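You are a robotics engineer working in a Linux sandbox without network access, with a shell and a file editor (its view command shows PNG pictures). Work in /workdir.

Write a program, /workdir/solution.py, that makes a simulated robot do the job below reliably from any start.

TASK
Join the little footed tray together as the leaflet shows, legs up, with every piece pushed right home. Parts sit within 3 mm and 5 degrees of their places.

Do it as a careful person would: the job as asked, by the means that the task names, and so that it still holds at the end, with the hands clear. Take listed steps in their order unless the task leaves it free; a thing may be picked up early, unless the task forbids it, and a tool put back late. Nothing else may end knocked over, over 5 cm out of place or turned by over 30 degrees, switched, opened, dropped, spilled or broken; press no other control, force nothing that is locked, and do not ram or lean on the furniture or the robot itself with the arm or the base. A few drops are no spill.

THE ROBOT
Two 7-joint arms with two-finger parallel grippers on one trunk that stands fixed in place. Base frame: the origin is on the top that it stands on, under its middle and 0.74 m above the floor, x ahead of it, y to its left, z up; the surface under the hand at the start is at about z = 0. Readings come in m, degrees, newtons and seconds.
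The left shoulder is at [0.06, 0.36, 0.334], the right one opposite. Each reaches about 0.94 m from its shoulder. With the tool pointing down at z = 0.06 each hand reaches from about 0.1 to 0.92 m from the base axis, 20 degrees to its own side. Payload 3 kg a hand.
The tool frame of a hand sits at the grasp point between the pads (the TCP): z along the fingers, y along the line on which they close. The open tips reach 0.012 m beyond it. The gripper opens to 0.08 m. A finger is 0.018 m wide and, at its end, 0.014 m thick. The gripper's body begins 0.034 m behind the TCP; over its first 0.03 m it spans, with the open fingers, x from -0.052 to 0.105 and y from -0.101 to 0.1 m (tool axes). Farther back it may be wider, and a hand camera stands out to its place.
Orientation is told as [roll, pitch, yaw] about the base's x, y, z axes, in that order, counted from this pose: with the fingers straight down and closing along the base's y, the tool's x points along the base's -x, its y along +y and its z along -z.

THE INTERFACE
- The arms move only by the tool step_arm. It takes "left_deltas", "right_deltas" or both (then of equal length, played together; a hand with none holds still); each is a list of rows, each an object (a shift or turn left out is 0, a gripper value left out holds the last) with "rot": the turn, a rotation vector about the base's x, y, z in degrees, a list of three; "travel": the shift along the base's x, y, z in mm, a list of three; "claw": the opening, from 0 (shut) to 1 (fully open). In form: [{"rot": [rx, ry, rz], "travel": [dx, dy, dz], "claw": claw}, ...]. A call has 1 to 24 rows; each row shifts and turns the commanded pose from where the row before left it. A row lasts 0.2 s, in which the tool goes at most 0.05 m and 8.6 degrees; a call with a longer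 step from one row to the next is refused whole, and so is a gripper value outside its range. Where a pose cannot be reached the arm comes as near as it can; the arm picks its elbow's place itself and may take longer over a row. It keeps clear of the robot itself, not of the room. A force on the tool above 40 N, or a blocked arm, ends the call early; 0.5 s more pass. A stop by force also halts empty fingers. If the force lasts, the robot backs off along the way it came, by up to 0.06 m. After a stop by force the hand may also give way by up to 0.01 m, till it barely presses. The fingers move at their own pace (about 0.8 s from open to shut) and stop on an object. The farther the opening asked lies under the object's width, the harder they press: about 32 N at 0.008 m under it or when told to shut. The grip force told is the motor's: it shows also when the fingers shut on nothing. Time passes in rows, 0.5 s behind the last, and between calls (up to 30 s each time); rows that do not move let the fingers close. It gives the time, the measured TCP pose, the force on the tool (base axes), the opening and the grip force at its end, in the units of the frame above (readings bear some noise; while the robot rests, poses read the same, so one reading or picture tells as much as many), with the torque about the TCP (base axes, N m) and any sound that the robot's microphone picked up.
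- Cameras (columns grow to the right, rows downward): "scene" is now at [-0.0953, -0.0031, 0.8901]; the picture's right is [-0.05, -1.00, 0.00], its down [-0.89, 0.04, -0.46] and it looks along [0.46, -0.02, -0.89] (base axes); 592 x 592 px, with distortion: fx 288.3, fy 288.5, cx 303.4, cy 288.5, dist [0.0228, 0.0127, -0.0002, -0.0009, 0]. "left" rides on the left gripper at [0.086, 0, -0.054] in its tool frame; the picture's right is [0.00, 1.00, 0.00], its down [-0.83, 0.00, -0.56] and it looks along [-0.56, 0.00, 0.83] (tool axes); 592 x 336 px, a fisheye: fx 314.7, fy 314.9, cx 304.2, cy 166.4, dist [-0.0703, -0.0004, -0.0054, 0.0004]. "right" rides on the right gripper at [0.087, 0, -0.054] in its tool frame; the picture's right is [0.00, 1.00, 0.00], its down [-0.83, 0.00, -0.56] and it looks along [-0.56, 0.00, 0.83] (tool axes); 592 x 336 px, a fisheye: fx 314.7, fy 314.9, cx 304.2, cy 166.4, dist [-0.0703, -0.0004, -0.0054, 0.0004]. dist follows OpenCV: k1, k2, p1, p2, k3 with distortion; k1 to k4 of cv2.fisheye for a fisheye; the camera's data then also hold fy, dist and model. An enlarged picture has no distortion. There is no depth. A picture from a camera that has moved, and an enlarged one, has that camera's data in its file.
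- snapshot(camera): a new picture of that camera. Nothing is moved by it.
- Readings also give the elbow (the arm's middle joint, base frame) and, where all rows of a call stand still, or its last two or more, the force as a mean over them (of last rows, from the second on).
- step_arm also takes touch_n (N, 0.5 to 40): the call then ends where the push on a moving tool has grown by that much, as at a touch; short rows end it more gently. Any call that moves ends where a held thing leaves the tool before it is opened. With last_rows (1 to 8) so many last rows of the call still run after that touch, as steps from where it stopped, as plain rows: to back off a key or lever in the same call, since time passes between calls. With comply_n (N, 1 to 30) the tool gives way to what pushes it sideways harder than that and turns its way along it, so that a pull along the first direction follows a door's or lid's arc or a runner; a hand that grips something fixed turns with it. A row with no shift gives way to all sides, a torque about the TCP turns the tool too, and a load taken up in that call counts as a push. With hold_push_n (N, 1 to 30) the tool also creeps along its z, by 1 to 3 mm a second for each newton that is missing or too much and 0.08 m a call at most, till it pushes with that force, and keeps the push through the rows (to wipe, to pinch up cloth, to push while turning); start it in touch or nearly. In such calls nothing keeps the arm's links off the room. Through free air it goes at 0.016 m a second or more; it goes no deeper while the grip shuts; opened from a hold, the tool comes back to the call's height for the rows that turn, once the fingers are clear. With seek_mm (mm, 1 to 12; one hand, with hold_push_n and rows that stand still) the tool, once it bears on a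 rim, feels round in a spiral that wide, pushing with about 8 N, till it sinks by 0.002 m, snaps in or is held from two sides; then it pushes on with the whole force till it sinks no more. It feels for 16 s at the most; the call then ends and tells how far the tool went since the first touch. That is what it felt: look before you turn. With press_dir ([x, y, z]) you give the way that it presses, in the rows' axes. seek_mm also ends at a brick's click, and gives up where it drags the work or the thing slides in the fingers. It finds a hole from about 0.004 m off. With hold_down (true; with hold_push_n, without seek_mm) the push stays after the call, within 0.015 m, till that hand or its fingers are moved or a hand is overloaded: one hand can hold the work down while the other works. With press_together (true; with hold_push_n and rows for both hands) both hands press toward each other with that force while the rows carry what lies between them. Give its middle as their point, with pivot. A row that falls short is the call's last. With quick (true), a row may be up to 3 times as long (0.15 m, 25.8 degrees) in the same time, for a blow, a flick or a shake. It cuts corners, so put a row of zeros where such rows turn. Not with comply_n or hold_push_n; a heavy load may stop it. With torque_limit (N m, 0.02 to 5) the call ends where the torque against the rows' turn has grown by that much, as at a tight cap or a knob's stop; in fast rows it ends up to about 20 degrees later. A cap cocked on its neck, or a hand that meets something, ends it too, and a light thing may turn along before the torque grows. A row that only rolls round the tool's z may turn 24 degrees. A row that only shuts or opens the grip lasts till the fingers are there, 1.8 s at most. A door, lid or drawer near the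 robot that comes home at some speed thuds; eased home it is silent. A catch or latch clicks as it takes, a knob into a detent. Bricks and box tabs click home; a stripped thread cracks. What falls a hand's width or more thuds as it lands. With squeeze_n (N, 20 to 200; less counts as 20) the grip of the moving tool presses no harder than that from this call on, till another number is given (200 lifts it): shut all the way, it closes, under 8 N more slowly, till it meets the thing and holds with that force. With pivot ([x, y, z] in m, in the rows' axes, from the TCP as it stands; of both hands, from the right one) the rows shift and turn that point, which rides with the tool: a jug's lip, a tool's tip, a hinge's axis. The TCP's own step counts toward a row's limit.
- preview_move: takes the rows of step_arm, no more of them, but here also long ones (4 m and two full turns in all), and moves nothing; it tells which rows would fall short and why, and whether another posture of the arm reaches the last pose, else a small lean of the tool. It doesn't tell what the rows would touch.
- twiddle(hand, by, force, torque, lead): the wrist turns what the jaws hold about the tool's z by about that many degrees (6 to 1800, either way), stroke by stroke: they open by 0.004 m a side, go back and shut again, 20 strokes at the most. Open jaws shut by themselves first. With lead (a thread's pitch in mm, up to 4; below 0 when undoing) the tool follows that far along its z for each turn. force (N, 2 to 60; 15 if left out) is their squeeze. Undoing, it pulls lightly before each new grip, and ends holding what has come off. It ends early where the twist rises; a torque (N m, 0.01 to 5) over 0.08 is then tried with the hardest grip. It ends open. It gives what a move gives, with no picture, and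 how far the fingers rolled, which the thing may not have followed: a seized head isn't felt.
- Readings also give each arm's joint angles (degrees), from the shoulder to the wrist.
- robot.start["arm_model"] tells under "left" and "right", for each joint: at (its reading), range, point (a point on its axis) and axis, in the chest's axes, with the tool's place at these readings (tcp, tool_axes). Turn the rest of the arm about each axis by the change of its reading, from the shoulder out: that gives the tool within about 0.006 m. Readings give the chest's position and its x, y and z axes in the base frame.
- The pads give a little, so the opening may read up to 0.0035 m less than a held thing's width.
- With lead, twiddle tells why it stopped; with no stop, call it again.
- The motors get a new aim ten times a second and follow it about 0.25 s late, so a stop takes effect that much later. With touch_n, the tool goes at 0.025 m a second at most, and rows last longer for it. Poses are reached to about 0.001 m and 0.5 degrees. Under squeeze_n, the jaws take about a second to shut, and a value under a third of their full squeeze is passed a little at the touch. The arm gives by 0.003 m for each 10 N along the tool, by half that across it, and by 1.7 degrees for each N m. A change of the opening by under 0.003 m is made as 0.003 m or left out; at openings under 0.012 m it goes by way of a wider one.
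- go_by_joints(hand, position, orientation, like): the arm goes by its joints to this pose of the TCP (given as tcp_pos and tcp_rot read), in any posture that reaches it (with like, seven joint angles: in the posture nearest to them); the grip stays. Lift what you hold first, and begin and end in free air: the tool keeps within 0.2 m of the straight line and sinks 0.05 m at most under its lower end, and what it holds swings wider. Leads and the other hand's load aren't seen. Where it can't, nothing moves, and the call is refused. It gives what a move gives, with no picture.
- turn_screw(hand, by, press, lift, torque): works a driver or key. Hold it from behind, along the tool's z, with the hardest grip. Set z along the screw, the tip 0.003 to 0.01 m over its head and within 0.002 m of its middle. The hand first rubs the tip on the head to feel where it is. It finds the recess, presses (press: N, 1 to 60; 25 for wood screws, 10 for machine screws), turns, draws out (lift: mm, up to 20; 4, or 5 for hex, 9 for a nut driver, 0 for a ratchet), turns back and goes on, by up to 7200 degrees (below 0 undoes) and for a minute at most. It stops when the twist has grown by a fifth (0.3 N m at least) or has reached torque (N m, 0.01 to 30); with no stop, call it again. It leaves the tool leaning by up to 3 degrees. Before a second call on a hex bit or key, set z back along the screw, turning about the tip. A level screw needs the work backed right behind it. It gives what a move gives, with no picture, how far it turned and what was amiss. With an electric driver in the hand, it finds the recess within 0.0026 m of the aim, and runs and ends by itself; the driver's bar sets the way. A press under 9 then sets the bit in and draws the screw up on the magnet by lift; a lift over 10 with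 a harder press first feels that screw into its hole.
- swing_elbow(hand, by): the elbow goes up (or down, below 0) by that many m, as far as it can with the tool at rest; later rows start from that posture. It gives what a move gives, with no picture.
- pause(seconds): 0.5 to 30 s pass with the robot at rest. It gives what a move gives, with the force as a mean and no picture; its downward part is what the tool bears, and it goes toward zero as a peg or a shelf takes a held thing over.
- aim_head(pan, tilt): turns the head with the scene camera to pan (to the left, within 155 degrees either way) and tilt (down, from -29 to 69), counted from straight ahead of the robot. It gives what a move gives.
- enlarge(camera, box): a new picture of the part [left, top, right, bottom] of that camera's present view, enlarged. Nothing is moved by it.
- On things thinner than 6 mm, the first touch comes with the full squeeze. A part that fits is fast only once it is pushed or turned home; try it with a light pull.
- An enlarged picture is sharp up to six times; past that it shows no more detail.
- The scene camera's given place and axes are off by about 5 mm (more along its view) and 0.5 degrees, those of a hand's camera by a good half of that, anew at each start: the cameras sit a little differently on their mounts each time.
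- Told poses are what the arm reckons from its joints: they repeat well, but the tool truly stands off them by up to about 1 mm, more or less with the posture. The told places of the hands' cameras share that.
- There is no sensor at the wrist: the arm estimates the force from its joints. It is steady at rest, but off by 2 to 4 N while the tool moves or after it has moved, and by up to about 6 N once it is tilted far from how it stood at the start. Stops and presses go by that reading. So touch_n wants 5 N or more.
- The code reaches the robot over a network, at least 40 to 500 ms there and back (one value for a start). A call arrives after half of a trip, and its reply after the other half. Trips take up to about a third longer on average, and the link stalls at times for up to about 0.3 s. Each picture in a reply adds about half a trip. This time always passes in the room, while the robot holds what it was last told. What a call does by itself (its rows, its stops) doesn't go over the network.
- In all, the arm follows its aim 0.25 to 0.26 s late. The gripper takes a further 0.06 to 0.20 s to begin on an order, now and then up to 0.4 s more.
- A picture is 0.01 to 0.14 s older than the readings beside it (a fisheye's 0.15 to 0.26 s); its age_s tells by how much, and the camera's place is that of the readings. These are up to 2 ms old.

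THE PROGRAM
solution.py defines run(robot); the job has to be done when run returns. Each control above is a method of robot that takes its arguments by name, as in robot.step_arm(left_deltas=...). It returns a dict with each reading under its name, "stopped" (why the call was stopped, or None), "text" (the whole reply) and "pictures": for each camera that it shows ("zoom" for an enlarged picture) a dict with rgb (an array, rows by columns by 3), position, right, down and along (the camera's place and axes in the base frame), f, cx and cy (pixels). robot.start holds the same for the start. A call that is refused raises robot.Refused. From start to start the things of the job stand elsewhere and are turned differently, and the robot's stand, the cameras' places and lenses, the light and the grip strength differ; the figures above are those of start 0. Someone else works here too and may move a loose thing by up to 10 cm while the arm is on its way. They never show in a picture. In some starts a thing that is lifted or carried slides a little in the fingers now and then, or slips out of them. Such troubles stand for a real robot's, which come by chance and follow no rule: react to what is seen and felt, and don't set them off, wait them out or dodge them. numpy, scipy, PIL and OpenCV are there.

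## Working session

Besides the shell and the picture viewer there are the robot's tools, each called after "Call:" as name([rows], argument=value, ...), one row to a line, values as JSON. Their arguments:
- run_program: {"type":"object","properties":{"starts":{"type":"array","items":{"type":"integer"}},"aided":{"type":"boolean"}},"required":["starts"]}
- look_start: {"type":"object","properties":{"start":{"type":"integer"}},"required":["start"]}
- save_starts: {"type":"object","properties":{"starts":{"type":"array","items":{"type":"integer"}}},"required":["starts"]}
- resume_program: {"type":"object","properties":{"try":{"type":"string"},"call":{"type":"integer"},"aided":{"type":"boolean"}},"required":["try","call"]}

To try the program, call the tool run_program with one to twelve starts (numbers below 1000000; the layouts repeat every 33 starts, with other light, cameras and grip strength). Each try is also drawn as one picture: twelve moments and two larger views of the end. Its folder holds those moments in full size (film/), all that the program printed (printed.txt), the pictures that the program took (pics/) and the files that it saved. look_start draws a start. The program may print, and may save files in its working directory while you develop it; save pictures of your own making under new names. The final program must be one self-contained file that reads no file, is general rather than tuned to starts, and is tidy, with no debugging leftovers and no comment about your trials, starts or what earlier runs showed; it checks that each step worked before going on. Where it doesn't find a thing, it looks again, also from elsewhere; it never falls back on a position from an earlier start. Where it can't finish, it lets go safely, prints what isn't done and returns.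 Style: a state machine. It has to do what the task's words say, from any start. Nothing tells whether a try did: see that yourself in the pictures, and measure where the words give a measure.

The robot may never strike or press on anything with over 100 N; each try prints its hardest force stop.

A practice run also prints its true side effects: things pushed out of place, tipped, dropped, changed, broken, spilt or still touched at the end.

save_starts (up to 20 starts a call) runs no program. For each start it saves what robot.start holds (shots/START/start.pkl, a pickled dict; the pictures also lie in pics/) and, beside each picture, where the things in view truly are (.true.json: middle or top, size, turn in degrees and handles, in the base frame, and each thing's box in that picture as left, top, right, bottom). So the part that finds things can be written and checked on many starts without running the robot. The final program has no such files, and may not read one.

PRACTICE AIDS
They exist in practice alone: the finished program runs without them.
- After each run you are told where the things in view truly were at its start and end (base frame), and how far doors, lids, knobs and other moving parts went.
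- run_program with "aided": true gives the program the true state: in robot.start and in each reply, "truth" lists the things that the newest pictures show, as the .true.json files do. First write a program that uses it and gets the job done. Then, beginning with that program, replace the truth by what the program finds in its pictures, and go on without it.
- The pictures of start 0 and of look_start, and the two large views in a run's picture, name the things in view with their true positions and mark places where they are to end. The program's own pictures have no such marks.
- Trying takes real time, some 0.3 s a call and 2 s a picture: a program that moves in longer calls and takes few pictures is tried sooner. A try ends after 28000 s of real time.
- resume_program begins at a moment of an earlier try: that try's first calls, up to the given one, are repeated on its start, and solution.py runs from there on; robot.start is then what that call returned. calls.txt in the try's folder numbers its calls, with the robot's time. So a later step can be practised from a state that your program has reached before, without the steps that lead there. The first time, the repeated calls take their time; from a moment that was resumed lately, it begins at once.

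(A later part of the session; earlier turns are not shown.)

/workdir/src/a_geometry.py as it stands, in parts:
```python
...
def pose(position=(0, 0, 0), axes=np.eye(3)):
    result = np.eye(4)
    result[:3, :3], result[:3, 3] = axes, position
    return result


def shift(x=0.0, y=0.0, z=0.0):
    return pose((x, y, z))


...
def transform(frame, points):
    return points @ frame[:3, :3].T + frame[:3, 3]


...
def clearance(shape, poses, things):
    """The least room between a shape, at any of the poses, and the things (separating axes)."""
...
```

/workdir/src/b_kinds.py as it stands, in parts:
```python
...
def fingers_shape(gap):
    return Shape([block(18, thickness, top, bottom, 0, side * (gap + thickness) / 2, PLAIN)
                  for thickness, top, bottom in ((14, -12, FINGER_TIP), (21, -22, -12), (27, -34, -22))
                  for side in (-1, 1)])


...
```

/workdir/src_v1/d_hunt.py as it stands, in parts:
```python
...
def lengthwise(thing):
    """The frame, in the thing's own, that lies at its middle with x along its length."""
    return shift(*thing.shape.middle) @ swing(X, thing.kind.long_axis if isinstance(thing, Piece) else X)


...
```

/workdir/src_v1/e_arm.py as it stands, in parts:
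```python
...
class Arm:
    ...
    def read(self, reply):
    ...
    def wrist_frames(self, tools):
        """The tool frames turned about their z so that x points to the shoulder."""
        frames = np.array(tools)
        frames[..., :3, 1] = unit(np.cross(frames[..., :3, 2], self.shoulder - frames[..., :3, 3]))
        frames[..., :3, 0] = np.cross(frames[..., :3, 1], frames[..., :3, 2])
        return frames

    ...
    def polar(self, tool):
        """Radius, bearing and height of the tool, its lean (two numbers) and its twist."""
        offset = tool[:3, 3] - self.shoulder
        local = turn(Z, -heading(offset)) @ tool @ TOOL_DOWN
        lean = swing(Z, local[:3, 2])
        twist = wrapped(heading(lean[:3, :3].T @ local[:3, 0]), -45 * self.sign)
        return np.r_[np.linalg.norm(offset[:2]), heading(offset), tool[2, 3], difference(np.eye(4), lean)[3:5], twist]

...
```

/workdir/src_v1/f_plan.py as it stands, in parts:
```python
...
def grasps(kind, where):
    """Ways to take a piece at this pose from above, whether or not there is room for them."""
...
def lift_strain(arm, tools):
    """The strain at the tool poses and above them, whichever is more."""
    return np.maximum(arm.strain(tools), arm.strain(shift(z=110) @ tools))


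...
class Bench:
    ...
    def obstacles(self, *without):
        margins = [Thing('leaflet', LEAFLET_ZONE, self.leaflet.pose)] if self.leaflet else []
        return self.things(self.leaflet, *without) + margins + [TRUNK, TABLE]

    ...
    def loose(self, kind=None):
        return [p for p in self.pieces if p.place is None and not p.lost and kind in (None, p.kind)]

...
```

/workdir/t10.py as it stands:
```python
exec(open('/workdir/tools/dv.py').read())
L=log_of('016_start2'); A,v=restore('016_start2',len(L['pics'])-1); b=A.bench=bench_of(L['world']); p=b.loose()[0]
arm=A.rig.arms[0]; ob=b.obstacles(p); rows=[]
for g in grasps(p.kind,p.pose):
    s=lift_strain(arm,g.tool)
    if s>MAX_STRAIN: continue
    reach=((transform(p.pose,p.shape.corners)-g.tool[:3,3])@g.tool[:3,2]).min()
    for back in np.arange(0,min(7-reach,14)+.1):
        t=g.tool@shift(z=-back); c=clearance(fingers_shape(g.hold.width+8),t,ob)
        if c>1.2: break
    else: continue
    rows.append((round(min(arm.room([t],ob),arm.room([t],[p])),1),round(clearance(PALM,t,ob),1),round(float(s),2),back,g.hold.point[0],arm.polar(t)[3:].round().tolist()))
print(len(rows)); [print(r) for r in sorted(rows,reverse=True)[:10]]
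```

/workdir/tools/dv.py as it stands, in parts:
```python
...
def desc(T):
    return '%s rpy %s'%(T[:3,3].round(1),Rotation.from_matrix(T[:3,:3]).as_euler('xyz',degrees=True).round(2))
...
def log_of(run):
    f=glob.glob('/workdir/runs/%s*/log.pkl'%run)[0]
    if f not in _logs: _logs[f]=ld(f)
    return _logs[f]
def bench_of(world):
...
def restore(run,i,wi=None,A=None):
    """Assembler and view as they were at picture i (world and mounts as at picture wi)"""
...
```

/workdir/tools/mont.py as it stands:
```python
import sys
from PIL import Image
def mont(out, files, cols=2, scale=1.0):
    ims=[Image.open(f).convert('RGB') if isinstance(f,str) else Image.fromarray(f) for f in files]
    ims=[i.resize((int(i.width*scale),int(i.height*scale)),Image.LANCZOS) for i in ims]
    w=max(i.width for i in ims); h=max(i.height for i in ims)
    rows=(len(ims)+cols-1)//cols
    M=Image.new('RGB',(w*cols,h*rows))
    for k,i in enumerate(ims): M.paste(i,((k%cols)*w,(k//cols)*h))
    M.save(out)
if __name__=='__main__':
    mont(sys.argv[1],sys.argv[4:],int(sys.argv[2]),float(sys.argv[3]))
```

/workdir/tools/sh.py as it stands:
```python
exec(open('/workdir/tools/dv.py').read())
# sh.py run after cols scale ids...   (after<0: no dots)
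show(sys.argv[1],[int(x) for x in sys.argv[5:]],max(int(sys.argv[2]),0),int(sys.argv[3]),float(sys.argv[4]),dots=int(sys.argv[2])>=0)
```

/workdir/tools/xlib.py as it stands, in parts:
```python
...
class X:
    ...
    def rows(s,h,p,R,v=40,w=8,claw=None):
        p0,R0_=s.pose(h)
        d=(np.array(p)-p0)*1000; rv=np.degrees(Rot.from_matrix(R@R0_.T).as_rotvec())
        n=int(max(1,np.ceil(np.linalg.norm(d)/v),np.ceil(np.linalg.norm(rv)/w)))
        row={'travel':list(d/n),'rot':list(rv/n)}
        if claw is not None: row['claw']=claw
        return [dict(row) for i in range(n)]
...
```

```bash
cd /workdir && ls runs | tail -8; ls runs/016_start3; nproc; free -g | head -2; cat tools/t4.py tools/t10.py; cat runs/015_start0/log.txt | head -90
```

```text
013_start14
014_start0
015_start0
016_start1
016_start2
016_start3
016_start4
017_start4
calls.txt
film
film.png
log.pkl
log.txt
pics
printed.txt
solution.py
2
               total        used        free      shared  buff/cache   available
Mem:               3           0           3           0           0           3
[survey] t=0 cpu=0 
   pic 0 scene
   hunt panel q 0.77 [527.  -61.5   9.1] [ 0. -0. 89.] 0.9s
   pic 1 scene
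   hunt board q 0.79 [ 573.1 -351.6   62.2] [ 0.2  0.  91.3] 1.5s
   hunt board q 0.78 [550.9 252.2  60.7] [ 0.2  0.3 83.7] 1.5s
   hunt leaflet q 0.62 [188.3  43.3 131.2] [-0.2 -0.1 95.2] 1.1s
   pic 2 right
   pic 3 right
   pic 4 right
   pic 5 left
   pic 6 left
   pic 7 left
   mounts [[-1.28, 0.95, -3.9, -0.21, 0.34, -0.04], [-1.16, 5.19, 3.75, -0.36, 0.04, -0.02], [0.11, -4.2, -4.19, 0.11, -0.07, 0.27]]
   track leaflet q 0.64 [ 5.2  1.7  0.3  0.1 -0.1 -0.6] sd 6.0
   track long apron q 0.80 [-0.1  0.   0.3  0.1 -0.  -0. ] sd 0.8
   track long apron q 0.80 [-0.1  0.1  0.3  0.2 -0.  -0. ] sd 3.0
   track short apron q 0.79 [-0.  -0.1  0.1  0.2 -0.   0. ] sd 0.8
   track short apron q 0.79 [ 0.  -0.   0.1  0.4 -0.   0. ] sd 3.0
   track leg q 0.76 [-0.4  0.1  0.2  0.5  0.1 -0.1] sd 0.8
   track leg q 0.76 [-0.4  0.1  0.2  1.1  0.1 -0.1] sd 3.0
   track leg q 0.75 [-0.4  0.2 -0.   0.1  0.1 -0.2] sd 0.8
   track leg q 0.75 [-0.5  0.3 -0.   0.2  0.2 -0.3] sd 3.0
   track stretcher q 0.81 [ 0.1  0.1  0.1 -0.1 -0.   0. ] sd 0.8
   track stretcher q 0.81 [ 0.1  0.1  0.2 -0.5 -0.   0. ] sd 3.0
   hunt foot runner q 0.83 [ 410.2 -354.8    7. ] [ -0.4  -0.  -95.9] 2.8s
   track long apron q 0.76 [-0.   0.   0.3 -0.1  0.1  0. ] sd 0.8
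   track long apron q 0.76 [-0.  -0.   0.3 -0.1  0.1  0. ] sd 3.0
   track short apron q 0.75 [-0.1 -0.1  0.1  0.   0.1 -0.1] sd 0.8
   track short apron q 0.75 [-0.1 -0.1  0.1  0.   0.2 -0.1] sd 3.0
   track leg q 0.66 [-0.6  0.1  0.2  0.5 -0.  -0.1] sd 0.8
   track leg q 0.66 [-0.6  0.1  0.2  1.5  0.  -0. ] sd 3.0
   track leg q 0.66 [-0.6  0.1 -0.1 -0.5 -0.1 -0.1] sd 0.8
   track leg q 0.66 [-0.6  0.1 -0.1 -1.3 -0.1 -0.1] sd 3.0
   track stretcher q 0.76 [-0.   0.1  0.1 -0.1  0.   0. ] sd 0.8
   track stretcher q 0.76 [-0.   0.1  0.1 -0.4  0.   0. ] sd 3.0
   hunt foot runner q 0.80 [415.1 306.3  13.5] [-18.9  -2.   77.8] 2.9s
[choose] t=64 cpu=15 
[approach] t=83 cpu=15 right long apron cost 0.00 open 28 place 0
   pic 8 right
   track long apron q 0.60 [ 0.2 -0.4  0.3  0.  -0.1  0. ] sd 0.8
   track long apron q 0.60 [ 0.1 -0.5  0.6 -0.4  0.   0. ] sd 3.0
[grasp] t=90 cpu=16 
    r [ 634.3 -365.7  155.7] [ 0.1 -0.1 90.7] F[-1.6 -1.7 -0.3] gap 27.6 
    r [ 634.2 -366.1   32.8] [ 0.1 -0.1 90.7] F[-1.1 -0.7  0.5] gap 27.6 
    r [ 634.3 -366.1   33.1] [ 0.1 -0.1 90.8] F[-1.  -0.9  0.8] gap 8.0 
    r [ 634.3 -365.9   53.9] [ 0.1 -0.1 90.7] F[ 0.  -1.1 -2.3] gap 8.0 
[carry] t=100 cpu=16 
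[line_up] t=105 cpu=16 
   pic 9 right
   track panel q 0.86 [ 0.7 -0.1  0.8 -0.1 -0.  -0. ] sd 0.8
   track panel q 0.87 [ 0.9 -0.1  1.1 -0.2 -0.1 -0. ] sd 5.0
   pic 10 scene
   track long apron q 0.74 [-0.5 -0.3 -1.   0.1  0.3  0. ] sd 0.6
   track long apron q 0.75 [-0.4 -0.3 -1.3  0.2  0.5 -0. ] sd 5.0
[insert] t=106 cpu=16 
    r [603.2 -78.1 155.7] [ 0.1  0.1 89. ] F[ 0.5 -1.9 -1.1] gap 8.0 
    r [603.2 -78.5  47.3] [ 0.1  0.  89. ] F[-0.5 -1.5 -0.3] gap 8.0 
    r [603.2 -78.5  47.2] [ 0.1  0.1 89. ] F[-0.5 -1.6 -0.2] gap 8.0 
    r [603.4 -78.6  37. ] [ 0.  -0.2 88.7] F[-0.6 -1.5  5.2] gap 8.0 
   height left 0.5
    r [603.6 -78.5  36.9] [-0.  -0.3 88.7] F[-3.5 -3.2 11.9] gap 8.0 
[release] t=119 cpu=16 
    r [603.5 -78.9  70.1] [ 0.1 -0.3 88.7] F[-0.5 -3.9 -2.6] gap 22.0 
   pic 11 right
   track panel q 0.86 [-0.2 -0.1  0.9 -0.1 -0.  -0. ] sd 0.8
   track panel q 0.86 [-0.2 -0.1  1.  -0.2 -0.1  0. ] sd 5.0
   pic 12 scene
   track long apron q 0.74 [ 0.1 -0.3  0.4 -0.3 -0.1 -0. ] sd 0.8
   track long apron q 0.74 [ 0.1 -0.4  0.4 -0.8 -0.1  0. ] sd 3.0
   misfit long apron xy 0.7 z 0.2..0.5
Joined a long apron.
[choose] t=126 cpu=16 
[approach] t=135 cpu=16 left long apron cost 0.00 open 28 place 1
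   pic 13 left
   track long apron q 0.73 [ 0.   0.2  0.3  0.  -0.1 -0.1] sd 0.8
   track long apron q 0.74 [ 0.1  0.2  2.2 -0.1 -1.5 -0.1] sd 3.0
[grasp] t=141 cpu=17 
    l [613.9 260.5 154.5] [  0.1   0.  -96.2] F[ 0.   1.5 -0.4] gap 27.6 
    l [614.9 260.9  32.2] [  0.1   0.  -96.2] F[-0.4  1.5 -0.2] gap 27.6 
    l [614.8 260.8  32.5] [  0.1   0.  -96.2] F[-0.5  1.4 -0.1] gap 8.0 
    l [614.4 260.   52.7] [  0.1   0.  -96.2] F[ 1.   1.2 -0.2] gap 8.0 
[carry] t=152 cpu=17 
[line_up] t=157 cpu=17 
   pic 14 left
   track panel q 0.72 [ 0.   0.8  0.9  0.1  0.1 -0. ] sd 0.8
   track panel q 0.74 [-0.1  0.9  1.1  0.1  0.2 -0. ] sd 5.0
   pic 15 scene
   track long apron q 0.56 [-0.4  0.2 -1.2 -0.1  0.3 -0. ] sd 0.6
   track long apron q 0.58 [-0.3  0.1 -1.9 -0.2  0.6 -0. ] sd 5.0cat: tools/t4.py: No such file or directory
cat: tools/t10.py: No such file or directory
```

View /workdir/start0/pics/000_scene.png

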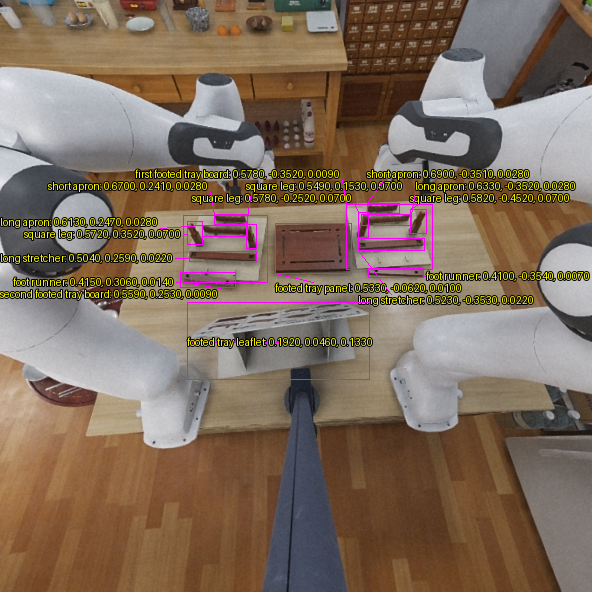

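```bash
cd /workdir && ls . tools; cat t4.py t10.py; echo; cat runs/017_start4/printed.txt | head -40; cat runs/017_start4/solution.py | tail -40
```

```text
.:
build.sh
collect.py
exp.py
m1.py
m2.py
m3.py
m4.py
m5.py
m6.py
m7.py
pics
runs
shots
solution.py
src
src_v1
start0
t1.py
t10.py
t2.py
t3.py
t4.py
t5.py
t6.py
t7.py
t8.py
t9.py
tools
view

tools:
ba.py
dv.py
meas.py
mont.py
pk.py
sh.py
xlib.py
exec(open('/workdir/tools/dv.py').read())
class FakeRobot:
    class Refused(Exception): pass
    def __init__(s,n): s.start=ld('shots/%d/start.pkl'%n)
def truth_bench(n):
    tr=json.load(open('shots/%d/pics/000_scene.true.json'%n))['things']; b=Bench()
    P=lambda t:shift(*np.array(t['centre'][:2])*1000)@turn(Z,t['yaw'])
    for t in tr:
        if 'panel' in t['name']: b.panel=Thing('panel',PANEL,P(t))
        if 'leaflet' in t['name']: b.leaflet=Thing('leaflet',LEAFLET,P(t))
        if 'board' in t['name']:
            b.boards.append(Thing('board',BOARD,P(t))); b.pieces+=[Piece(k,P(t)@w) for k in LEAFLET_ORDER for w in k.shelf]
        if 'runner' in t['name']: b.pieces.append(Piece(RUNNER,shift(z=t['foot_top_z'][1]*1000-14)@P(t)))
    return b
if __name__=='__main__':
  for n in map(int,sys.argv[1:]):
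    A=Assembler(FakeRobot(n)); A.bench=b=truth_bench(n); print('start',n)
    while b.next_kind() and b.loose(b.next_kind()):
        t=time.time(); j=next(A.jobs(A.rig.arms,b.loose(b.next_kind())),None)
        if not j: print('none'); break
        grip=inverse(j.grasp.tool)@j.piece.pose; seat=next(b.placements(j.arm,j.piece,grip,j.grasp.hold.width,j.place),None)
        if not seat: print('detour',j.piece.name); break
        end=b.panel.pose@seat.goal@inverse(grip)
        r=A.route(j.arm,shift(z=20)@j.grasp.tool,shift(z=j.piece.kind.entry+20)@end,j.piece,grip)
        print(j.arm.side,j.piece.name,'cost %.2f'%j.grasp.cost,'open',j.grasp.opening,inverse(grip)[:3,3].round(1),j.arm.polar(j.grasp.tool).round(),j.arm.polar(end).round(),j.arm.strain([j.grasp.tool,end]),'carry z %d'%r[0][2,3],'%.1fs'%(time.time()-t))
        j.piece.place=seat.place; j.piece.pose=b.panel.pose@seat.goal
exec(open('/workdir/tools/dv.py').read())
L=log_of('016_start2'); A,v=restore('016_start2',len(L['pics'])-1); b=A.bench=bench_of(L['world']); p=b.loose()[0]
arm=A.rig.arms[0]; ob=b.obstacles(p); rows=[]
for g in grasps(p.kind,p.pose):
    s=lift_strain(arm,g.tool)
    if s>MAX_STRAIN: continue
    reach=((transform(p.pose,p.shape.corners)-g.tool[:3,3])@g.tool[:3,2]).min()
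    for back in np.arange(0,min(7-reach,14)+.1):
        t=g.tool@shift(z=-back); c=clearance(fingers_shape(g.hold.width+8),t,ob)
        if c>1.2: break
    else: continue
    rows.append((round(min(arm.room([t],ob),arm.room([t],[p])),1),round(clearance(PALM,t,ob),1),round(float(s),2),back,g.hold.point[0],arm.polar(t)[3:].round().tolist()))
print(len(rows)); [print(r) for r in sorted(rows,reverse=True)[:10]]

[0.581 0.487 0.124] -97.2 [103.1, -38.0, -117.0, 126.7, -49.5, 46.3, -77.9] []
[0.581 0.487 0.18 ] -97.2 [96.0, -33.9, -107.5, 126.6, -42.9, 51.4, -81.6] []
[0.59  0.428 0.18 ] -110.2 [100.9, -35.5, -106.0, 126.9, -44.6, 52.1, -87.3] []
[0.598 0.371 0.18 ] -122.9 [106.9, -38.0, -105.1, 125.8, -46.9, 54.1, -92.5] []
[0.606 0.312 0.18 ] -135.8 [114.7, -40.2, -105.9, 123.5, -48.8, 55.5, -98.3] []
[0.614 0.254 0.18 ] -148.5 [122.9, -43.6, -106.5, 119.8, -51.0, 58.4, -104.6] ['the left upper arm leant on something, up to 4 N']
[0.623 0.197 0.18 ] -161.5 [131.2, -47.6, -107.2, 114.8, -53.1, 61.4, -112.1] ['the left upper arm leant on something, up to 4 N']
[0.631 0.139 0.18 ] -174.1 [140.4, -50.7, -108.8, 109.0, -54.8, 64.1, -119.9] []
[0.632 0.139 0.18 ] -174.5 [159.4, -30.0, -134.8, 111.3, -27.4, 50.5, -135.5] ['the left upper arm leant on something, up to 12 N']
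ip_force: 0.1
right_joint angles: [25.3, -59.9, -56.0, 125.6, -46.1, 95.9, 40.5]
right_elbow: [-0.137, -0.5289, 0.532]
the left upper arm leant on something, up to 12 N
chest position: [-0.0, -0.0001, 0.3342]
chest axes: [[1.0, 0.0, 0.0], [0.0, 1.0, 0.0], [0.0, 0.0, 1.0]]
head pan, tilt: [6.0, 55.8]
[0.631 0.139 0.18 ] -174.4 [138.0, -58.9, -102.8, 107.8, -62.3, 70.7, -117.1] ['the left upper arm leant on something, up to 7 N']
ce: 0.2
right_joint angles: [25.3, -59.9, -56.0, 125.6, -46.0, 95.9, 40.5]
right_elbow: [-0.137, -0.5289, 0.532]
the left upper arm leant on something, up to 7 N
chest position: [-0.0, -0.0001, 0.3342]
chest axes: [[1.0, 0.0001, 0.0], [-0.0001, 1.0, 0.0], [0.0, 0.0, 1.0]]
head pan, tilt: [6.0, 55.8]
import numpy as np, pickle
from scipy.spatial.transform import Rotation as R
def run(robot):
    s=robot.start; out=[]
    def say(r): print(np.round(r['left_tcp_pos'],3),r['left_tcp_rot'][2],r['left_joint angles'],[l for l in r['text'].split('\n') if 'lean' in l])
    say(s)
    def pic(): out.append((r['left_joint angles'],robot.enlarge(camera='scene',box=[120,230,330,440])['pictures']['zoom']))
    r=robot.step_arm(left_deltas=[dict(travel=[0,0,28])]*2); say(r); pic()
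    for k in range(6):
        r=robot.step_arm(left_deltas=[dict(travel=[51/24,-348/24,0],rot=[0,0,-77/24])]*4); say(r); pic()
    for by in (0.2,-0.1):
        r=robot.swing_elbow(hand='left',by=by); say(r); print(r['text'][-300:]); pic()
    pickle.dump(out,open('o.pkl','wb'))
```

```bash
cd /workdir && python - <<'E'
import pickle,json
s=pickle.load(open('shots/0/start.pkl','rb'))
print(s.keys())
for side in ('left','right'):
    print(side, s['arm_model'][side])
print(s['text'][:1500])
print(json.dumps(json.load(open('shots/0/pics/000_scene.true.json')))[:1500])
E
```

```text
dict_keys(['stopped', 'text', 'clock', 'left_tcp_pos', 'left_tcp_rot', 'left_force', 'left_torque', 'left_finger_gap', 'left_grip_force', 'left_joint angles', 'left_elbow', 'right_tcp_pos', 'right_tcp_rot', 'right_force', 'right_torque', 'right_finger_gap', 'right_grip_force', 'right_joint angles', 'right_elbow', 'chest position', 'chest axes', 'head pan, tilt', 'pictures', 'arm_model'])
left {'at': [17.11, 6.04, 5.47, 120.26, -0.69, 53.73, 22.96], 'range': [[-164.0, 164.0], [-99.0, 99.0], [-164.0, 164.0], [6.0, 174.0], [-164.0, 164.0], [-33.0, 179.0], [-209.0, 119.0]], 'point': [[0.06, 0.36, 0.0], [0.06, 0.36, 0.0], [0.0918, 0.3502, 0.3143], [0.1675, 0.3187, 0.3056], [0.4979, 0.1797, 0.145], [0.4979, 0.1797, 0.145], [0.5789, 0.1454, 0.038]], 'axis': [[0.0, 0.0, -1.0], [0.2942, 0.9557, 0.0], [-0.1005, 0.0309, -0.9945], [0.3835, 0.9235, -0.01], [-0.7423, 0.3147, 0.5915], [0.3901, 0.9208, -0.0003], [0.0001, 0.0003, 1.0]], 'slides': [False, False, False, False, False, False, False], 'tcp': [0.5789, 0.1453, -0.062], 'tool_axes': [[-1.0, 0.0001, 0.0001], [0.0001, 1.0, -0.0003], [-0.0001, -0.0003, -1.0]]}
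right {'at': [1.25, -19.07, 4.66, 138.33, 1.75, 60.67, 4.81], 'range': [[-164.0, 164.0], [-99.0, 99.0], [-164.0, 164.0], [6.0, 174.0], [-164.0, 164.0], [-33.0, 179.0], [-209.0, 119.0]], 'point': [[0.06, -0.36, 0.0], [0.06, -0.36, 0.0], [-0.0432, -0.3622, 0.2987], [0.0343, -0.3539, 0.3256], [0.408, -0.32, 0.2095], [0.408, -0.32, 0.2095], [0.4958, -0.3126, 0.1025]], 'axis': [[0.0, 0.0, 1.0], [-0.0217, 0.9998, 0.0], [-0.3266, -0.0071, 0.9451], [-0.0984, 0.9948, -0.0265], [0.869, 0.0729, -0.4895], [-0.0835, 0.9965, 0.0001], [0.0004, 0.0001, -1.0]], 'slides': [False, False, False, False, False, False, False], 'tcp': [0.4958, -0.3126, 0.0025], 'tool_axes': [[-1.0, 0.0004, -0.0004], [0.0004, 1.0, 0.0001], [0.0004, 0.0001, -1.0]]}
clock: 0.0
left_tcp_pos: [0.5788, 0.1453, 0.2722]
left_tcp_rot: [0.0, 0.0, 0.0]
left_force: [0.0, 0.0, 0.0]
left_torque: [0.0, 0.0, 0.0]
left_finger_gap: 0.08
left_grip_force: 0.0
left_joint angles: [17.1, 6.0, 5.5, 120.3, -0.7, 53.7, 23.0]
left_elbow: [0.1681, 0.3189, 0.64]
right_tcp_pos: [0.4958, -0.3128, 0.3365]
right_tcp_rot: [0.0, 0.0, 0.0]
right_force: [0.0, 0.0, 0.0]
right_torque: [0.0, 0.0, 0.0]
right_finger_gap: 0.08
right_grip_force: 0.1
right_joint angles: [1.2, -19.1, 4.7, 138.3, 1.7, 60.7, 4.8]
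right_elbow: [0.0339, -0.354, 0.6599]
chest position: [0.0001, -0.0, 0.3341]
chest axes: [[1.0, -0.0004, 0.0], [0.0004, 1.0, 0.0], [0.0, 0.0, 1.0]]
head pan, tilt: [-2.8, 62.9]
{"time_s": 0.0, "things": [{"name": "footed tray panel", "centre": [0.533, -0.062, 0.01], "size": [0.27, 0.204, 0.02], "yaw": 89.0, "tilt": 0, "foot_top_z": [0.0, 0.02], "box": [275, 223, 351, 273]}, {"name": "square leg", "centre": [0.578, -0.252, 0.07], "size": [0.022, 0.022, 0.121], "yaw": 91.0, "tilt": 0, "foot_top_z": [0.01, 0.131], "box": [358, 212, 368, 237]}, {"name": "square leg", "centre": [0.549, 0.153, 0.07], "size": [0.022, 0.022, 0.121], "yaw": 84.0, "tilt": 0, "foot_top_z": [0.01, 0.131], "box": [246, 224, 256, 248]}, {"name": "square leg", "centre": [0.582, -0.452, 0.07], "size": [0.022, 0.022, 0.121], "yaw": 91.0, "tilt": 0, "foot_top_z": [0.01, 0.131], "box": [410, 209, 426, 233]}, {"name": "square leg", "centre": [0.572, 0.352, 0.07], "size": [0.022, 0.022, 0.121], "yaw": 84.0, "tilt": 0, "foot_top_z": [0.01, 0.131], "box": [187, 221, 202, 244]}, {"name": "long apron", "centre": [0.633, -0.352, 0.028], "size": [0.183, 0.008, 0.04], "yaw": 91.0, "tilt": 0, "foot_top_z": [0.008, 0.048], "box": [361, 214, 411, 225]}, {"name": "short apron", "centre": [0.69, -0.351, 0.028], "size": [0.117, 0.008, 0.04], "yaw": 91.0, "tilt": 0, "foot_top_z": [0.008, 0.048], "box": [367, 203, 399, 213]}, {"name": "long stretcher", "centre": [0.523, -0.353, 0.022], "size": [0.238, 0.027, 0.011], "yaw": 91.0, "tilt": 0, "foot_top_z": [0.016, 0.027], "box": [358, 238, 424, 250]}, {"name": "foot runner", "centre": [0.41, -0.354, 0.007], "size": [0.19, 0.022, 0.014], "yaw": -96.0, "ti
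```

```bash
cd /workdir && grep -n -B22 -m1 "Setback" runs/016_start1/log.txt; head -c 600 runs/016_start1/calls.txt; echo; grep -n "touch_n" runs/016_start1/calls.txt | cut -c1-200 | sed -n 20,32p
```

```text
149-   track short apron q 0.77 [ 1.3 -0.6 -0.  -0.9  0.3 -0.1] sd 3.0
150-[grasp] t=221 cpu=19 
151-    r [ 692.4 -298.8  155.2] [-0.1  0.3 90.2] F[ 0.7 -1.5  1.4] gap 27.8 
152-    r [ 692.7 -300.3   33.2] [-0.1  0.3 90.1] F[2.3 0.8 2.6] gap 27.8 
153-    r [ 692.6 -300.2   33.2] [ 0.   0.3 90.1] F[2.3 0.7 2.4] gap 7.9 
154-    r [ 692.5 -300.2   53. ] [-0.   0.3 90.2] F[ 1.8 -1.7  1.5] gap 7.9 
155-[carry] t=231 cpu=19 
156-[line_up] t=236 cpu=19 
157-   pic 24 right
158-   track panel q 0.45 [ 0.3  1.2  1.1  0.1 -0.1 -0.1] sd 0.8
159-   track panel q 0.46 [ 0.4  1.2  1.   0.2 -0.1 -0.1] sd 5.0
160-   pic 25 scene
161-   track short apron q 0.57 [ 0.1 -0.  -0.5  0.   0.1 -0. ] sd 0.6
162-   track short apron q 0.59 [ 5.3  0.1 -6.1 -0.2  2.8  0.1] sd 5.0
163-[insert] t=237 cpu=20 
164-    r [556.9 -53.  155. ] [  0.1   0.  -11.7] F[0.5 0.6 1.3] gap 7.9 
165-    r [556.9 -53.2  48.2] [  0.1  -0.1 -11.7] F[ 0.5 -0.5  0.3] gap 7.9 
166-    r [556.8 -53.3  48.3] [  0.1   0.  -11.7] F[ 0.5 -0.5  0.3] gap 7.9 
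167-    r [556.8 -53.3  48.3] [  0.1   0.  -11.7] F[ 0.6 -0.6  0.3] gap 7.9 
168-    r [556.6 -52.5  45. ] [  0.    0.  -11.7] F[0.7 0.3 0.6] gap 7.9 stopped in row 4 (right hand): the force on the tool changed by as much as was asked; the commanded pose now lies on the row's line, as far along as the tool got
169-   height left 7.6
170-    r [556.5 -52.5  53.6] [  0.1   0.  -11.7] F[-0.1  0.5  3.4] gap 7.9 
171:Setback: the short apron did not go in.
1 4.2 s step_arm
2 9.6 s step_arm
3 10.4 s step_arm
4 10.5 s snapshot
5 11.7 s enlarge
6 16.4 s preview_move
7 21.0 s step_arm
8 22.1 s pause
9 22.2 s enlarge
10 22.4 s preview_move
11 26.6 s step_arm
12 27.7 s pause
13 27.8 s enlarge
14 28.0 s preview_move
15 32.6 s step_arm
16 33.7 s pause
17 33.8 s enlarge
18 39.4 s step_arm
19 42.2 s step_arm
20 42.3 s preview_move
21 46.5 s step_arm
22 47.6 s pause
23 47.7 s enlarge
24 47.9 s preview_move
25 52.5 s step_arm
26 53.6 s pause
27 53.7 s enlarge
28 53.9 s preview_move
29 58.5 s step_arm
30 59.6 s pause
31 59.8 s enlarge
32 75.3 s step_arm
33 7
```

```bash
cd /workdir && grep -n "Setback" runs/016_start1/log.txt; sed -n 172,330p runs/016_start1/log.txt | grep -v "track\|pic " | cut -c1-150 | head -110
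```

```text
171:Setback: the short apron did not go in.
225:Setback: the leg did not go in.
242:Setback: the leg did not go in.
259:Setback: the leg did not go in.
277:Setback: the leg did not go in.
294:Setback: the leg did not go in.
[recover] t=248 cpu=20 
[carry] t=248 cpu=20 
[line_up] t=251 cpu=20 
[insert] t=252 cpu=20 
    r [557.  -53.2 155.1] [  0.1   0.  -11.7] F[ 1.1 -0.1  0.2] gap 7.9 
    r [557.  -53.6  48. ] [  0.1  -0.1 -11.7] F[ 0.  -0.5  2.2] gap 7.9 
    r [556.9 -53.6  47.6] [  0.1   0.  -11.7] F[ 1.1 -0.8  1.6] gap 7.9 
    r [556.9 -53.6  47.5] [  0.1   0.  -12.2] F[1.5 0.  1.5] gap 7.9 
    r [557.6 -53.1  37.2] [  0.1   0.  -12.2] F[ 0.4 -0.2  2.8] gap 7.9 stopped in row 7 (right hand): the force on the tool changed by as much as was
   height left 0.1
    r [557.7 -53.1  37.2] [  0.1   0.  -12.1] F[-4.3 -2.2 10.5] gap 7.9 
[release] t=265 cpu=20 
    r [557.4 -53.1  72.1] [  0.1   0.  -12.2] F[0.1 0.3 2.6] gap 22.1 
   misfit short apron xy 1.0 z -0.6..-0.5
Joined a short apron.
[choose] t=271 cpu=21 
[approach] t=271 cpu=21 right leg cost 0.00 open 36 place 1
[grasp] t=277 cpu=21 
    r [ 581.6 -164.4  172.9] [ 0.  -0.1 89.6] F[0.7 1.3 1.8] gap 36.2 
    r [ 581.7 -163.3  103.6] [ 0.  -0.1 89.6] F[2.2 0.9 2.6] gap 36.2 
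    r [ 581.6 -163.   103.8] [ 0.  -0.1 89.6] F[2.7 0.1 3.2] gap 16.1 
    r [ 581.5 -163.5  124.2] [-0.  -0.1 89.7] F[0.6 0.5 0.4] gap 16.1 
[carry] t=286 cpu=21 
[line_up] t=290 cpu=21 
[insert] t=292 cpu=21 
    r [521.5 -47.7 154.5] [  0.    0.7 -12.2] F[0.2 0.  2.8] gap 16.1 
    r [521.4 -47.9 118.3] [  0.    0.7 -12.2] F[-0.1 -0.6  3. ] gap 16.1 
    r [524.3 -45.7 118.4] [  0.    0.7 -12.2] F[ 0.3 -0.7  2.5] gap 16.1 
    r [524.3 -45.8 118.4] [  0.    0.7 -12.2] F[ 0.3 -0.8  2.5] gap 16.1 
    r [524.4 -45.5 114.1] [  0.    0.7 -12.2] F[-0.2 -0.6  2.9] gap 16.1 stopped in row 6 (right hand): the force on the tool changed by as much as wa
   height left 6.2
    r [524.6 -45.9 124.5] [  0.    0.7 -12.2] F[ 0.3 -0.7  0.4] gap 16.1 
Setback: the leg did not go in.
[recover] t=301 cpu=21 
[carry] t=301 cpu=21 
[line_up] t=303 cpu=21 
[insert] t=304 cpu=22 
    r [522.1 -48.5 154.9] [  0.    0.7 -12.2] F[-0.1 -0.3  1.3] gap 16.1 
    r [521.8 -48.  118.8] [  0.    0.7 -12.2] F[ 0.7 -1.1  1.9] gap 16.1 
    r [524.7 -46.  118.6] [  0.    0.7 -12.2] F[0.6 0.7 2.5] gap 16.1 
    r [525.2 -45.8 114.1] [ -0.1   1.  -12.1] F[ 0.3 -0.2  3.3] gap 16.1 stopped in row 6 (right hand): the force on the tool changed by as much as wa
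   height left 5.8
    r [524.7 -45.9 125.1] [  0.1   0.4 -12.2] F[-0.6 -0.5  2.4] gap 16.1 
Setback: the leg did not go in.
[recover] t=312 cpu=22 
[carry] t=312 cpu=22 
[line_up] t=314 cpu=22 
[insert] t=315 cpu=22 
    r [521.9 -48.2 155. ] [  0.1   0.5 -12.2] F[ 0.8 -2.3  1.4] gap 16.1 
    r [521.7 -48.1 118.8] [  0.1   0.5 -12.2] F[ 0.7 -0.9  0.4] gap 16.1 
    r [524.7 -46.  118.4] [  0.1   0.5 -12.2] F[ 2.3 -0.2  1.4] gap 16.1 
    r [525.1 -45.6 114.2] [  0.1   0.4 -12.1] F[ 1.  -0.1  3. ] gap 16.1 stopped in row 5 (right hand): the force on the tool changed by as much as wa
   height left 7.0
    r [524.9 -46.3 123.9] [  0.    0.5 -12.1] F[ 0.1 -0.4  1.9] gap 16.1 
Setback: the leg did not go in.
[recover] t=323 cpu=22 
[carry] t=323 cpu=22 
[line_up] t=325 cpu=22 
[insert] t=326 cpu=23 
    r [522.8 -47.7 154.5] [  0.1   0.5 -12.1] F[2.1 0.4 1.4] gap 16.1 
    r [522.5 -48.1 118.3] [ -0.    0.5 -12.2] F[ 1.1 -0.1  2.8] gap 16.1 
    r [525.1 -46.2 118.5] [  0.1   0.5 -12.2] F[ 1.2 -1.3  1.8] gap 16.1 
    r [525.1 -46.2 118.5] [  0.1   0.5 -12.2] F[ 1.3 -1.3  1.9] gap 16.1 
    r [525.8 -45.7 113.5] [  0.    0.4 -12.2] F[ 1.1 -1.6  2.3] gap 16.1 stopped in row 6 (right hand): the force on the tool changed by as much as wa
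   height left 6.0
    r [525.  -45.8 125.3] [  0.1   0.5 -12.1] F[ 0.7 -0.7  1.3] gap 16.1 
Setback: the leg did not go in.
[recover] t=335 cpu=23 
[carry] t=335 cpu=23 
[line_up] t=337 cpu=23 
[insert] t=338 cpu=23 
    r [522.2 -47.7 155.4] [  0.1   0.5 -12.1] F[ 1.8 -0.8  1. ] gap 16.1 
    r [521.6 -47.9 117.8] [  0.1   0.5 -12.1] F[ 0.9 -0.7  1.4] gap 16.1 
    r [525.1 -45.8 118.4] [  0.1   0.5 -12.1] F[ 0.2 -1.   2.3] gap 16.1 
    r [525.6 -45.5 113.9] [  0.1   0.5 -12.1] F[1.1 0.2 3.1] gap 16.1 stopped in row 6 (right hand): the force on the tool changed by as much as was a
   height left 6.8
    r [524.6 -45.7 124.1] [  0.1   0.5 -12.1] F[-0.2  0.4  2.2] gap 16.1 
Setback: the leg did not go in.
[finish] t=347 cpu=23 
Not joined: 4 x leg, 2 x stretcher, 2 x foot runner
```

```bash
cd /workdir && awk '$2>296 && $2<303' runs/016_start1/calls.txt; cat > solution.py <<'E'
import numpy as np
def run(robot):
    def say(r): print(np.round(np.array(r['right_tcp_pos'])*1000,1),r['right_tcp_rot'],r['right_force'],r['clock'],[l for l in r['text'].split('\n') if l and not l.startswith(('clock','left_','right_','chest','head'))])
    say(robot.start)
    r=robot.step_arm(right_deltas=[dict()]*2,hold_push_n=10,seek_mm=4,press_dir=[0,0,-1]); say(r)
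    r=robot.pause(seconds=1); say(r)
    robot.snapshot(camera='right')
E
```

```text
167 296.6 s step_arm
168 297.9 s step_arm
169 299.6 s step_arm
170 300.6 s step_arm
171 300.7 s preview_move
172 302.6 s step_arm
```

Call:
resume_program(try="016_start1", call=169)

```text
start 1: the program ran to its end; ended at 319 s after 3 calls; force stops 0; side effects: sb leg0 is still touched; picture: runs/018_start1/film.png
truly, at the start (base frame, m): footed tray panel middle [0.614, 0.039, 0.01], turned -102.0 degrees; square leg middle [0.581, -0.165, 0.07], turned 90.0 degrees; square leg middle [0.564, 0.251, 0.07], turned 93.0 degrees; square leg middle [0.582, -0.365, 0.07], turned 90.0 degrees; square leg middle [0.553, 0.451, 0.07], turned 93.0 degrees; long apron middle [0.635, -0.265, 0.028], turned 90.0 degrees; short apron middle [0.692, -0.264, 0.028], turned 90.0 degrees; long stretcher middle [0.525, -0.265, 0.022], turned 90.0 degrees; foot runner middle [0.426, -0.263, 0.013], turned 82.0 degrees; long apron middle [0.611, 0.354, 0.028], turned 93.0 degrees; short apron middle [0.668, 0.357, 0.028], turned 93.0 degrees; long stretcher middle [0.502, 0.348, 0.022], turned 93.0 degrees; foot runner middle [0.435, 0.466, 0.016], turned -75.0 degrees; first footed tray board middle [0.58, -0.265, 0.009], turned 90.0 degrees; second footed tray board middle [0.557, 0.351, 0.009], turned 93.0 degrees
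truly, at the end (base frame, m): footed tray panel middle [0.615, 0.041, 0.01], turned -102.0 degrees; square leg middle [0.525, -0.045, 0.08], turned -12.0 degrees; square leg middle [0.564, 0.251, 0.07], turned 93.0 degrees; square leg middle [0.582, -0.365, 0.07], turned 90.0 degrees; square leg middle [0.553, 0.451, 0.07], turned 93.0 degrees; long apron middle [0.547, 0.056, 0.032], turned 78.0 degrees; short apron middle [0.594, -0.06, 0.032], turned -12.0 degrees; long stretcher middle [0.525, -0.265, 0.022], turned 90.0 degrees; foot runner middle [0.426, -0.263, 0.013], turned 82.0 degrees; long apron middle [0.683, 0.026, 0.032], turned 78.0 degrees; short apron middle [0.637, 0.141, 0.032], turned 168.0 degrees; long stretcher middle [0.502, 0.348, 0.022], turned 93.0 degrees; foot runner middle [0.435, 0.466, 0.016], turned -75.0 degrees; first footed tray board middle [0.58, -0.265, 0.009], turned 90.0 degrees; footed tray leaflet middle [0.259, -0.026, 0.133], turned 87.0 degrees; second footed tray board middle [0.557, 0.351, 0.009], turned 93.0 degrees
[524.4 -45.5 114.2] [0.0, 0.7, -12.2] [-0.2, -0.6, 2.9] 299.6 ["right joints allow a turn about the tool's z of: [110.0, -290.0]", "stopped in row 6 (right hand): the force on the tool changed by as much as was asked; the commanded pose now lies on the row's line, as far along as the tool got"]
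[527.9 -44.7 111.7] [0.2, 0.4, -11.7] [-0.3, 0.2, 11.1] 316.8 ["right joints allow a turn about the tool's z of: [110.0, -290.0]", 'the right tool went since the first touch: [0.0029, 0.0007, -0.0023]']
[528.  -44.9 111.6] [0.1, 0.4, -11.7] [0.2, 0.1, 10.6] 318.4 []
```

```bash
cd /workdir
cat > t11.py <<'E'
exec(open('/workdir/tools/dv.py').read())
L=log_of('016_start2'); A,v=restore('016_start2',len(L['pics'])-1); b=A.bench=bench_of(L['world']); p=b.loose()[0]
print(desc(p.pose@lengthwise(p)), desc(b.leaflet.pose), [desc(t.pose) for t in b.boards+[b.panel]])
for arm in A.rig.arms:
  ob=b.obstacles(p); rows=[]
  for g in grasps(p.kind,p.pose):
    s=lift_strain(arm,g.tool)
    if s>MAX_STRAIN: continue
    reach=((transform(p.pose,p.shape.corners)-g.tool[:3,3])@g.tool[:3,2]).min()
    for back in np.arange(0,min(7-reach,14)+.1):
        t=g.tool@shift(z=-back); c=clearance(fingers_shape(g.hold.width+8),t,ob)
        if c>1.2: break
    else: continue
    cl=sorted((round(clearance(PALM,t,[o]),1),o.name) for o in ob)[0]; cw=sorted((round(clearance(WRIST,arm.wrist_frames(t),[o]),1),o.name) for o in ob)[0]
    rows.append((min(cl[0],cw[0]),cl,cw,round(float(s),2),back,g.hold.point[0],arm.polar(t)[3:].round().tolist()))
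  print(arm.side,len(rows)); [print(r) for r in sorted(rows,reverse=True)[:8]]
E
python t11.py; python tools/sh.py 016_start2 0 2 1 2 3 4 5
```

```text
[410.9 268.1  11.2] rpy [155.23   0.11  94.53] [239.8 131.1  -0.1] rpy [ 0.09 -0.2  94.64] ['[ 570.4 -251.    -0. ] rpy [ 0.   -0.   92.32]', '[562.2 311.7  -0. ] rpy [ 0.01 -0.   95.5 ]', '[530.9  25.2  -0.8] rpy [  -0.01   -0.01 -172.7 ]']
left 89
(np.float64(0.8), (np.float64(0.8), 'leaflet'), (np.float64(7.2), 'leaflet'), 0.81, np.float64(12.0), np.float64(32.0), [-15.0, -4.0, 104.0])
(np.float64(0.8), (np.float64(0.8), 'leaflet'), (np.float64(7.2), 'leaflet'), 0.53, np.float64(12.0), np.float64(32.0), [-15.0, -4.0, -76.0])
(np.float64(0.8), (np.float64(0.8), 'leaflet'), (np.float64(7.0), 'leaflet'), 0.77, np.float64(13.0), np.float64(46.0), [-15.0, -3.0, 102.0])
(np.float64(0.8), (np.float64(0.8), 'leaflet'), (np.float64(7.0), 'leaflet'), 0.55, np.float64(13.0), np.float64(46.0), [-15.0, -3.0, -78.0])
(np.float64(0.8), (np.float64(0.8), 'leaflet'), (np.float64(1.4), 'leaflet'), 0.96, np.float64(10.0), np.float64(46.0), [0.0, 0.0, 102.0])
(np.float64(0.8), (np.float64(0.8), 'leaflet'), (np.float64(1.4), 'leaflet'), 0.45, np.float64(10.0), np.float64(46.0), [0.0, 0.0, -78.0])
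(np.float64(0.7), (np.float64(0.7), 'leaflet'), (np.float64(3.9), 'leaflet'), 0.85, np.float64(12.0), np.float64(18.0), [-14.0, -4.0, 106.0])
(np.float64(0.7), (np.float64(0.7), 'leaflet'), (np.float64(3.9), 'leaflet'), 0.51, np.float64(12.0), np.float64(18.0), [-14.0, -4.0, -74.0])
right 66
(np.float64(0.8), (np.float64(0.8), 'leaflet'), (np.float64(12.4), 'leaflet'), 0.58, np.float64(10.0), np.float64(46.0), [0.0, 0.0, 32.0])
(np.float64(0.7), (np.float64(0.7), 'leaflet'), (np.float64(22.1), 'leaflet'), 0.96, np.float64(12.0), np.float64(18.0), [-8.0, 13.0, 33.0])
(np.float64(0.7), (np.float64(0.7), 'leaflet'), (np.float64(21.3), 'leaflet'), 0.76, np.float64(12.0), np.float64(4.0), [-8.0, 13.0, 33.0])
(np.float64(0.7), (np.float64(0.7), 'leaflet'), (np.float64(20.8), 'leaflet'), 0.65, np.float64(12.0), np.float64(-4.0), [-8.0, 12.0, 34.0])
(np.float64(0.7), (np.float64(0.7), 'leaflet'), (np.float64(11.5), 'leaflet'), 0.43, np.float64(10.0), np.float64(32.0), [0.0, 0.0, 32.0])
(np.float64(0.7), (np.float64(0.7), 'leaflet'), (np.float64(10.6), 'leaflet'), 0.29, np.float64(10.0), np.float64(18.0), [0.0, 0.0, 33.0])
(np.float64(0.7), (np.float64(0.7), 'leaflet'), (np.float64(9.7), 'leaflet'), 0.19, np.float64(10.0), np.float64(4.0), [0.0, 0.0, 34.0])
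(np.float64(0.7), (np.float64(0.7), 'leaflet'), (np.float64(9.2), 'leaflet'), 0.14, np.float64(10.0), np.float64(-4.0), [0.0, 0.0, 34.0])
```

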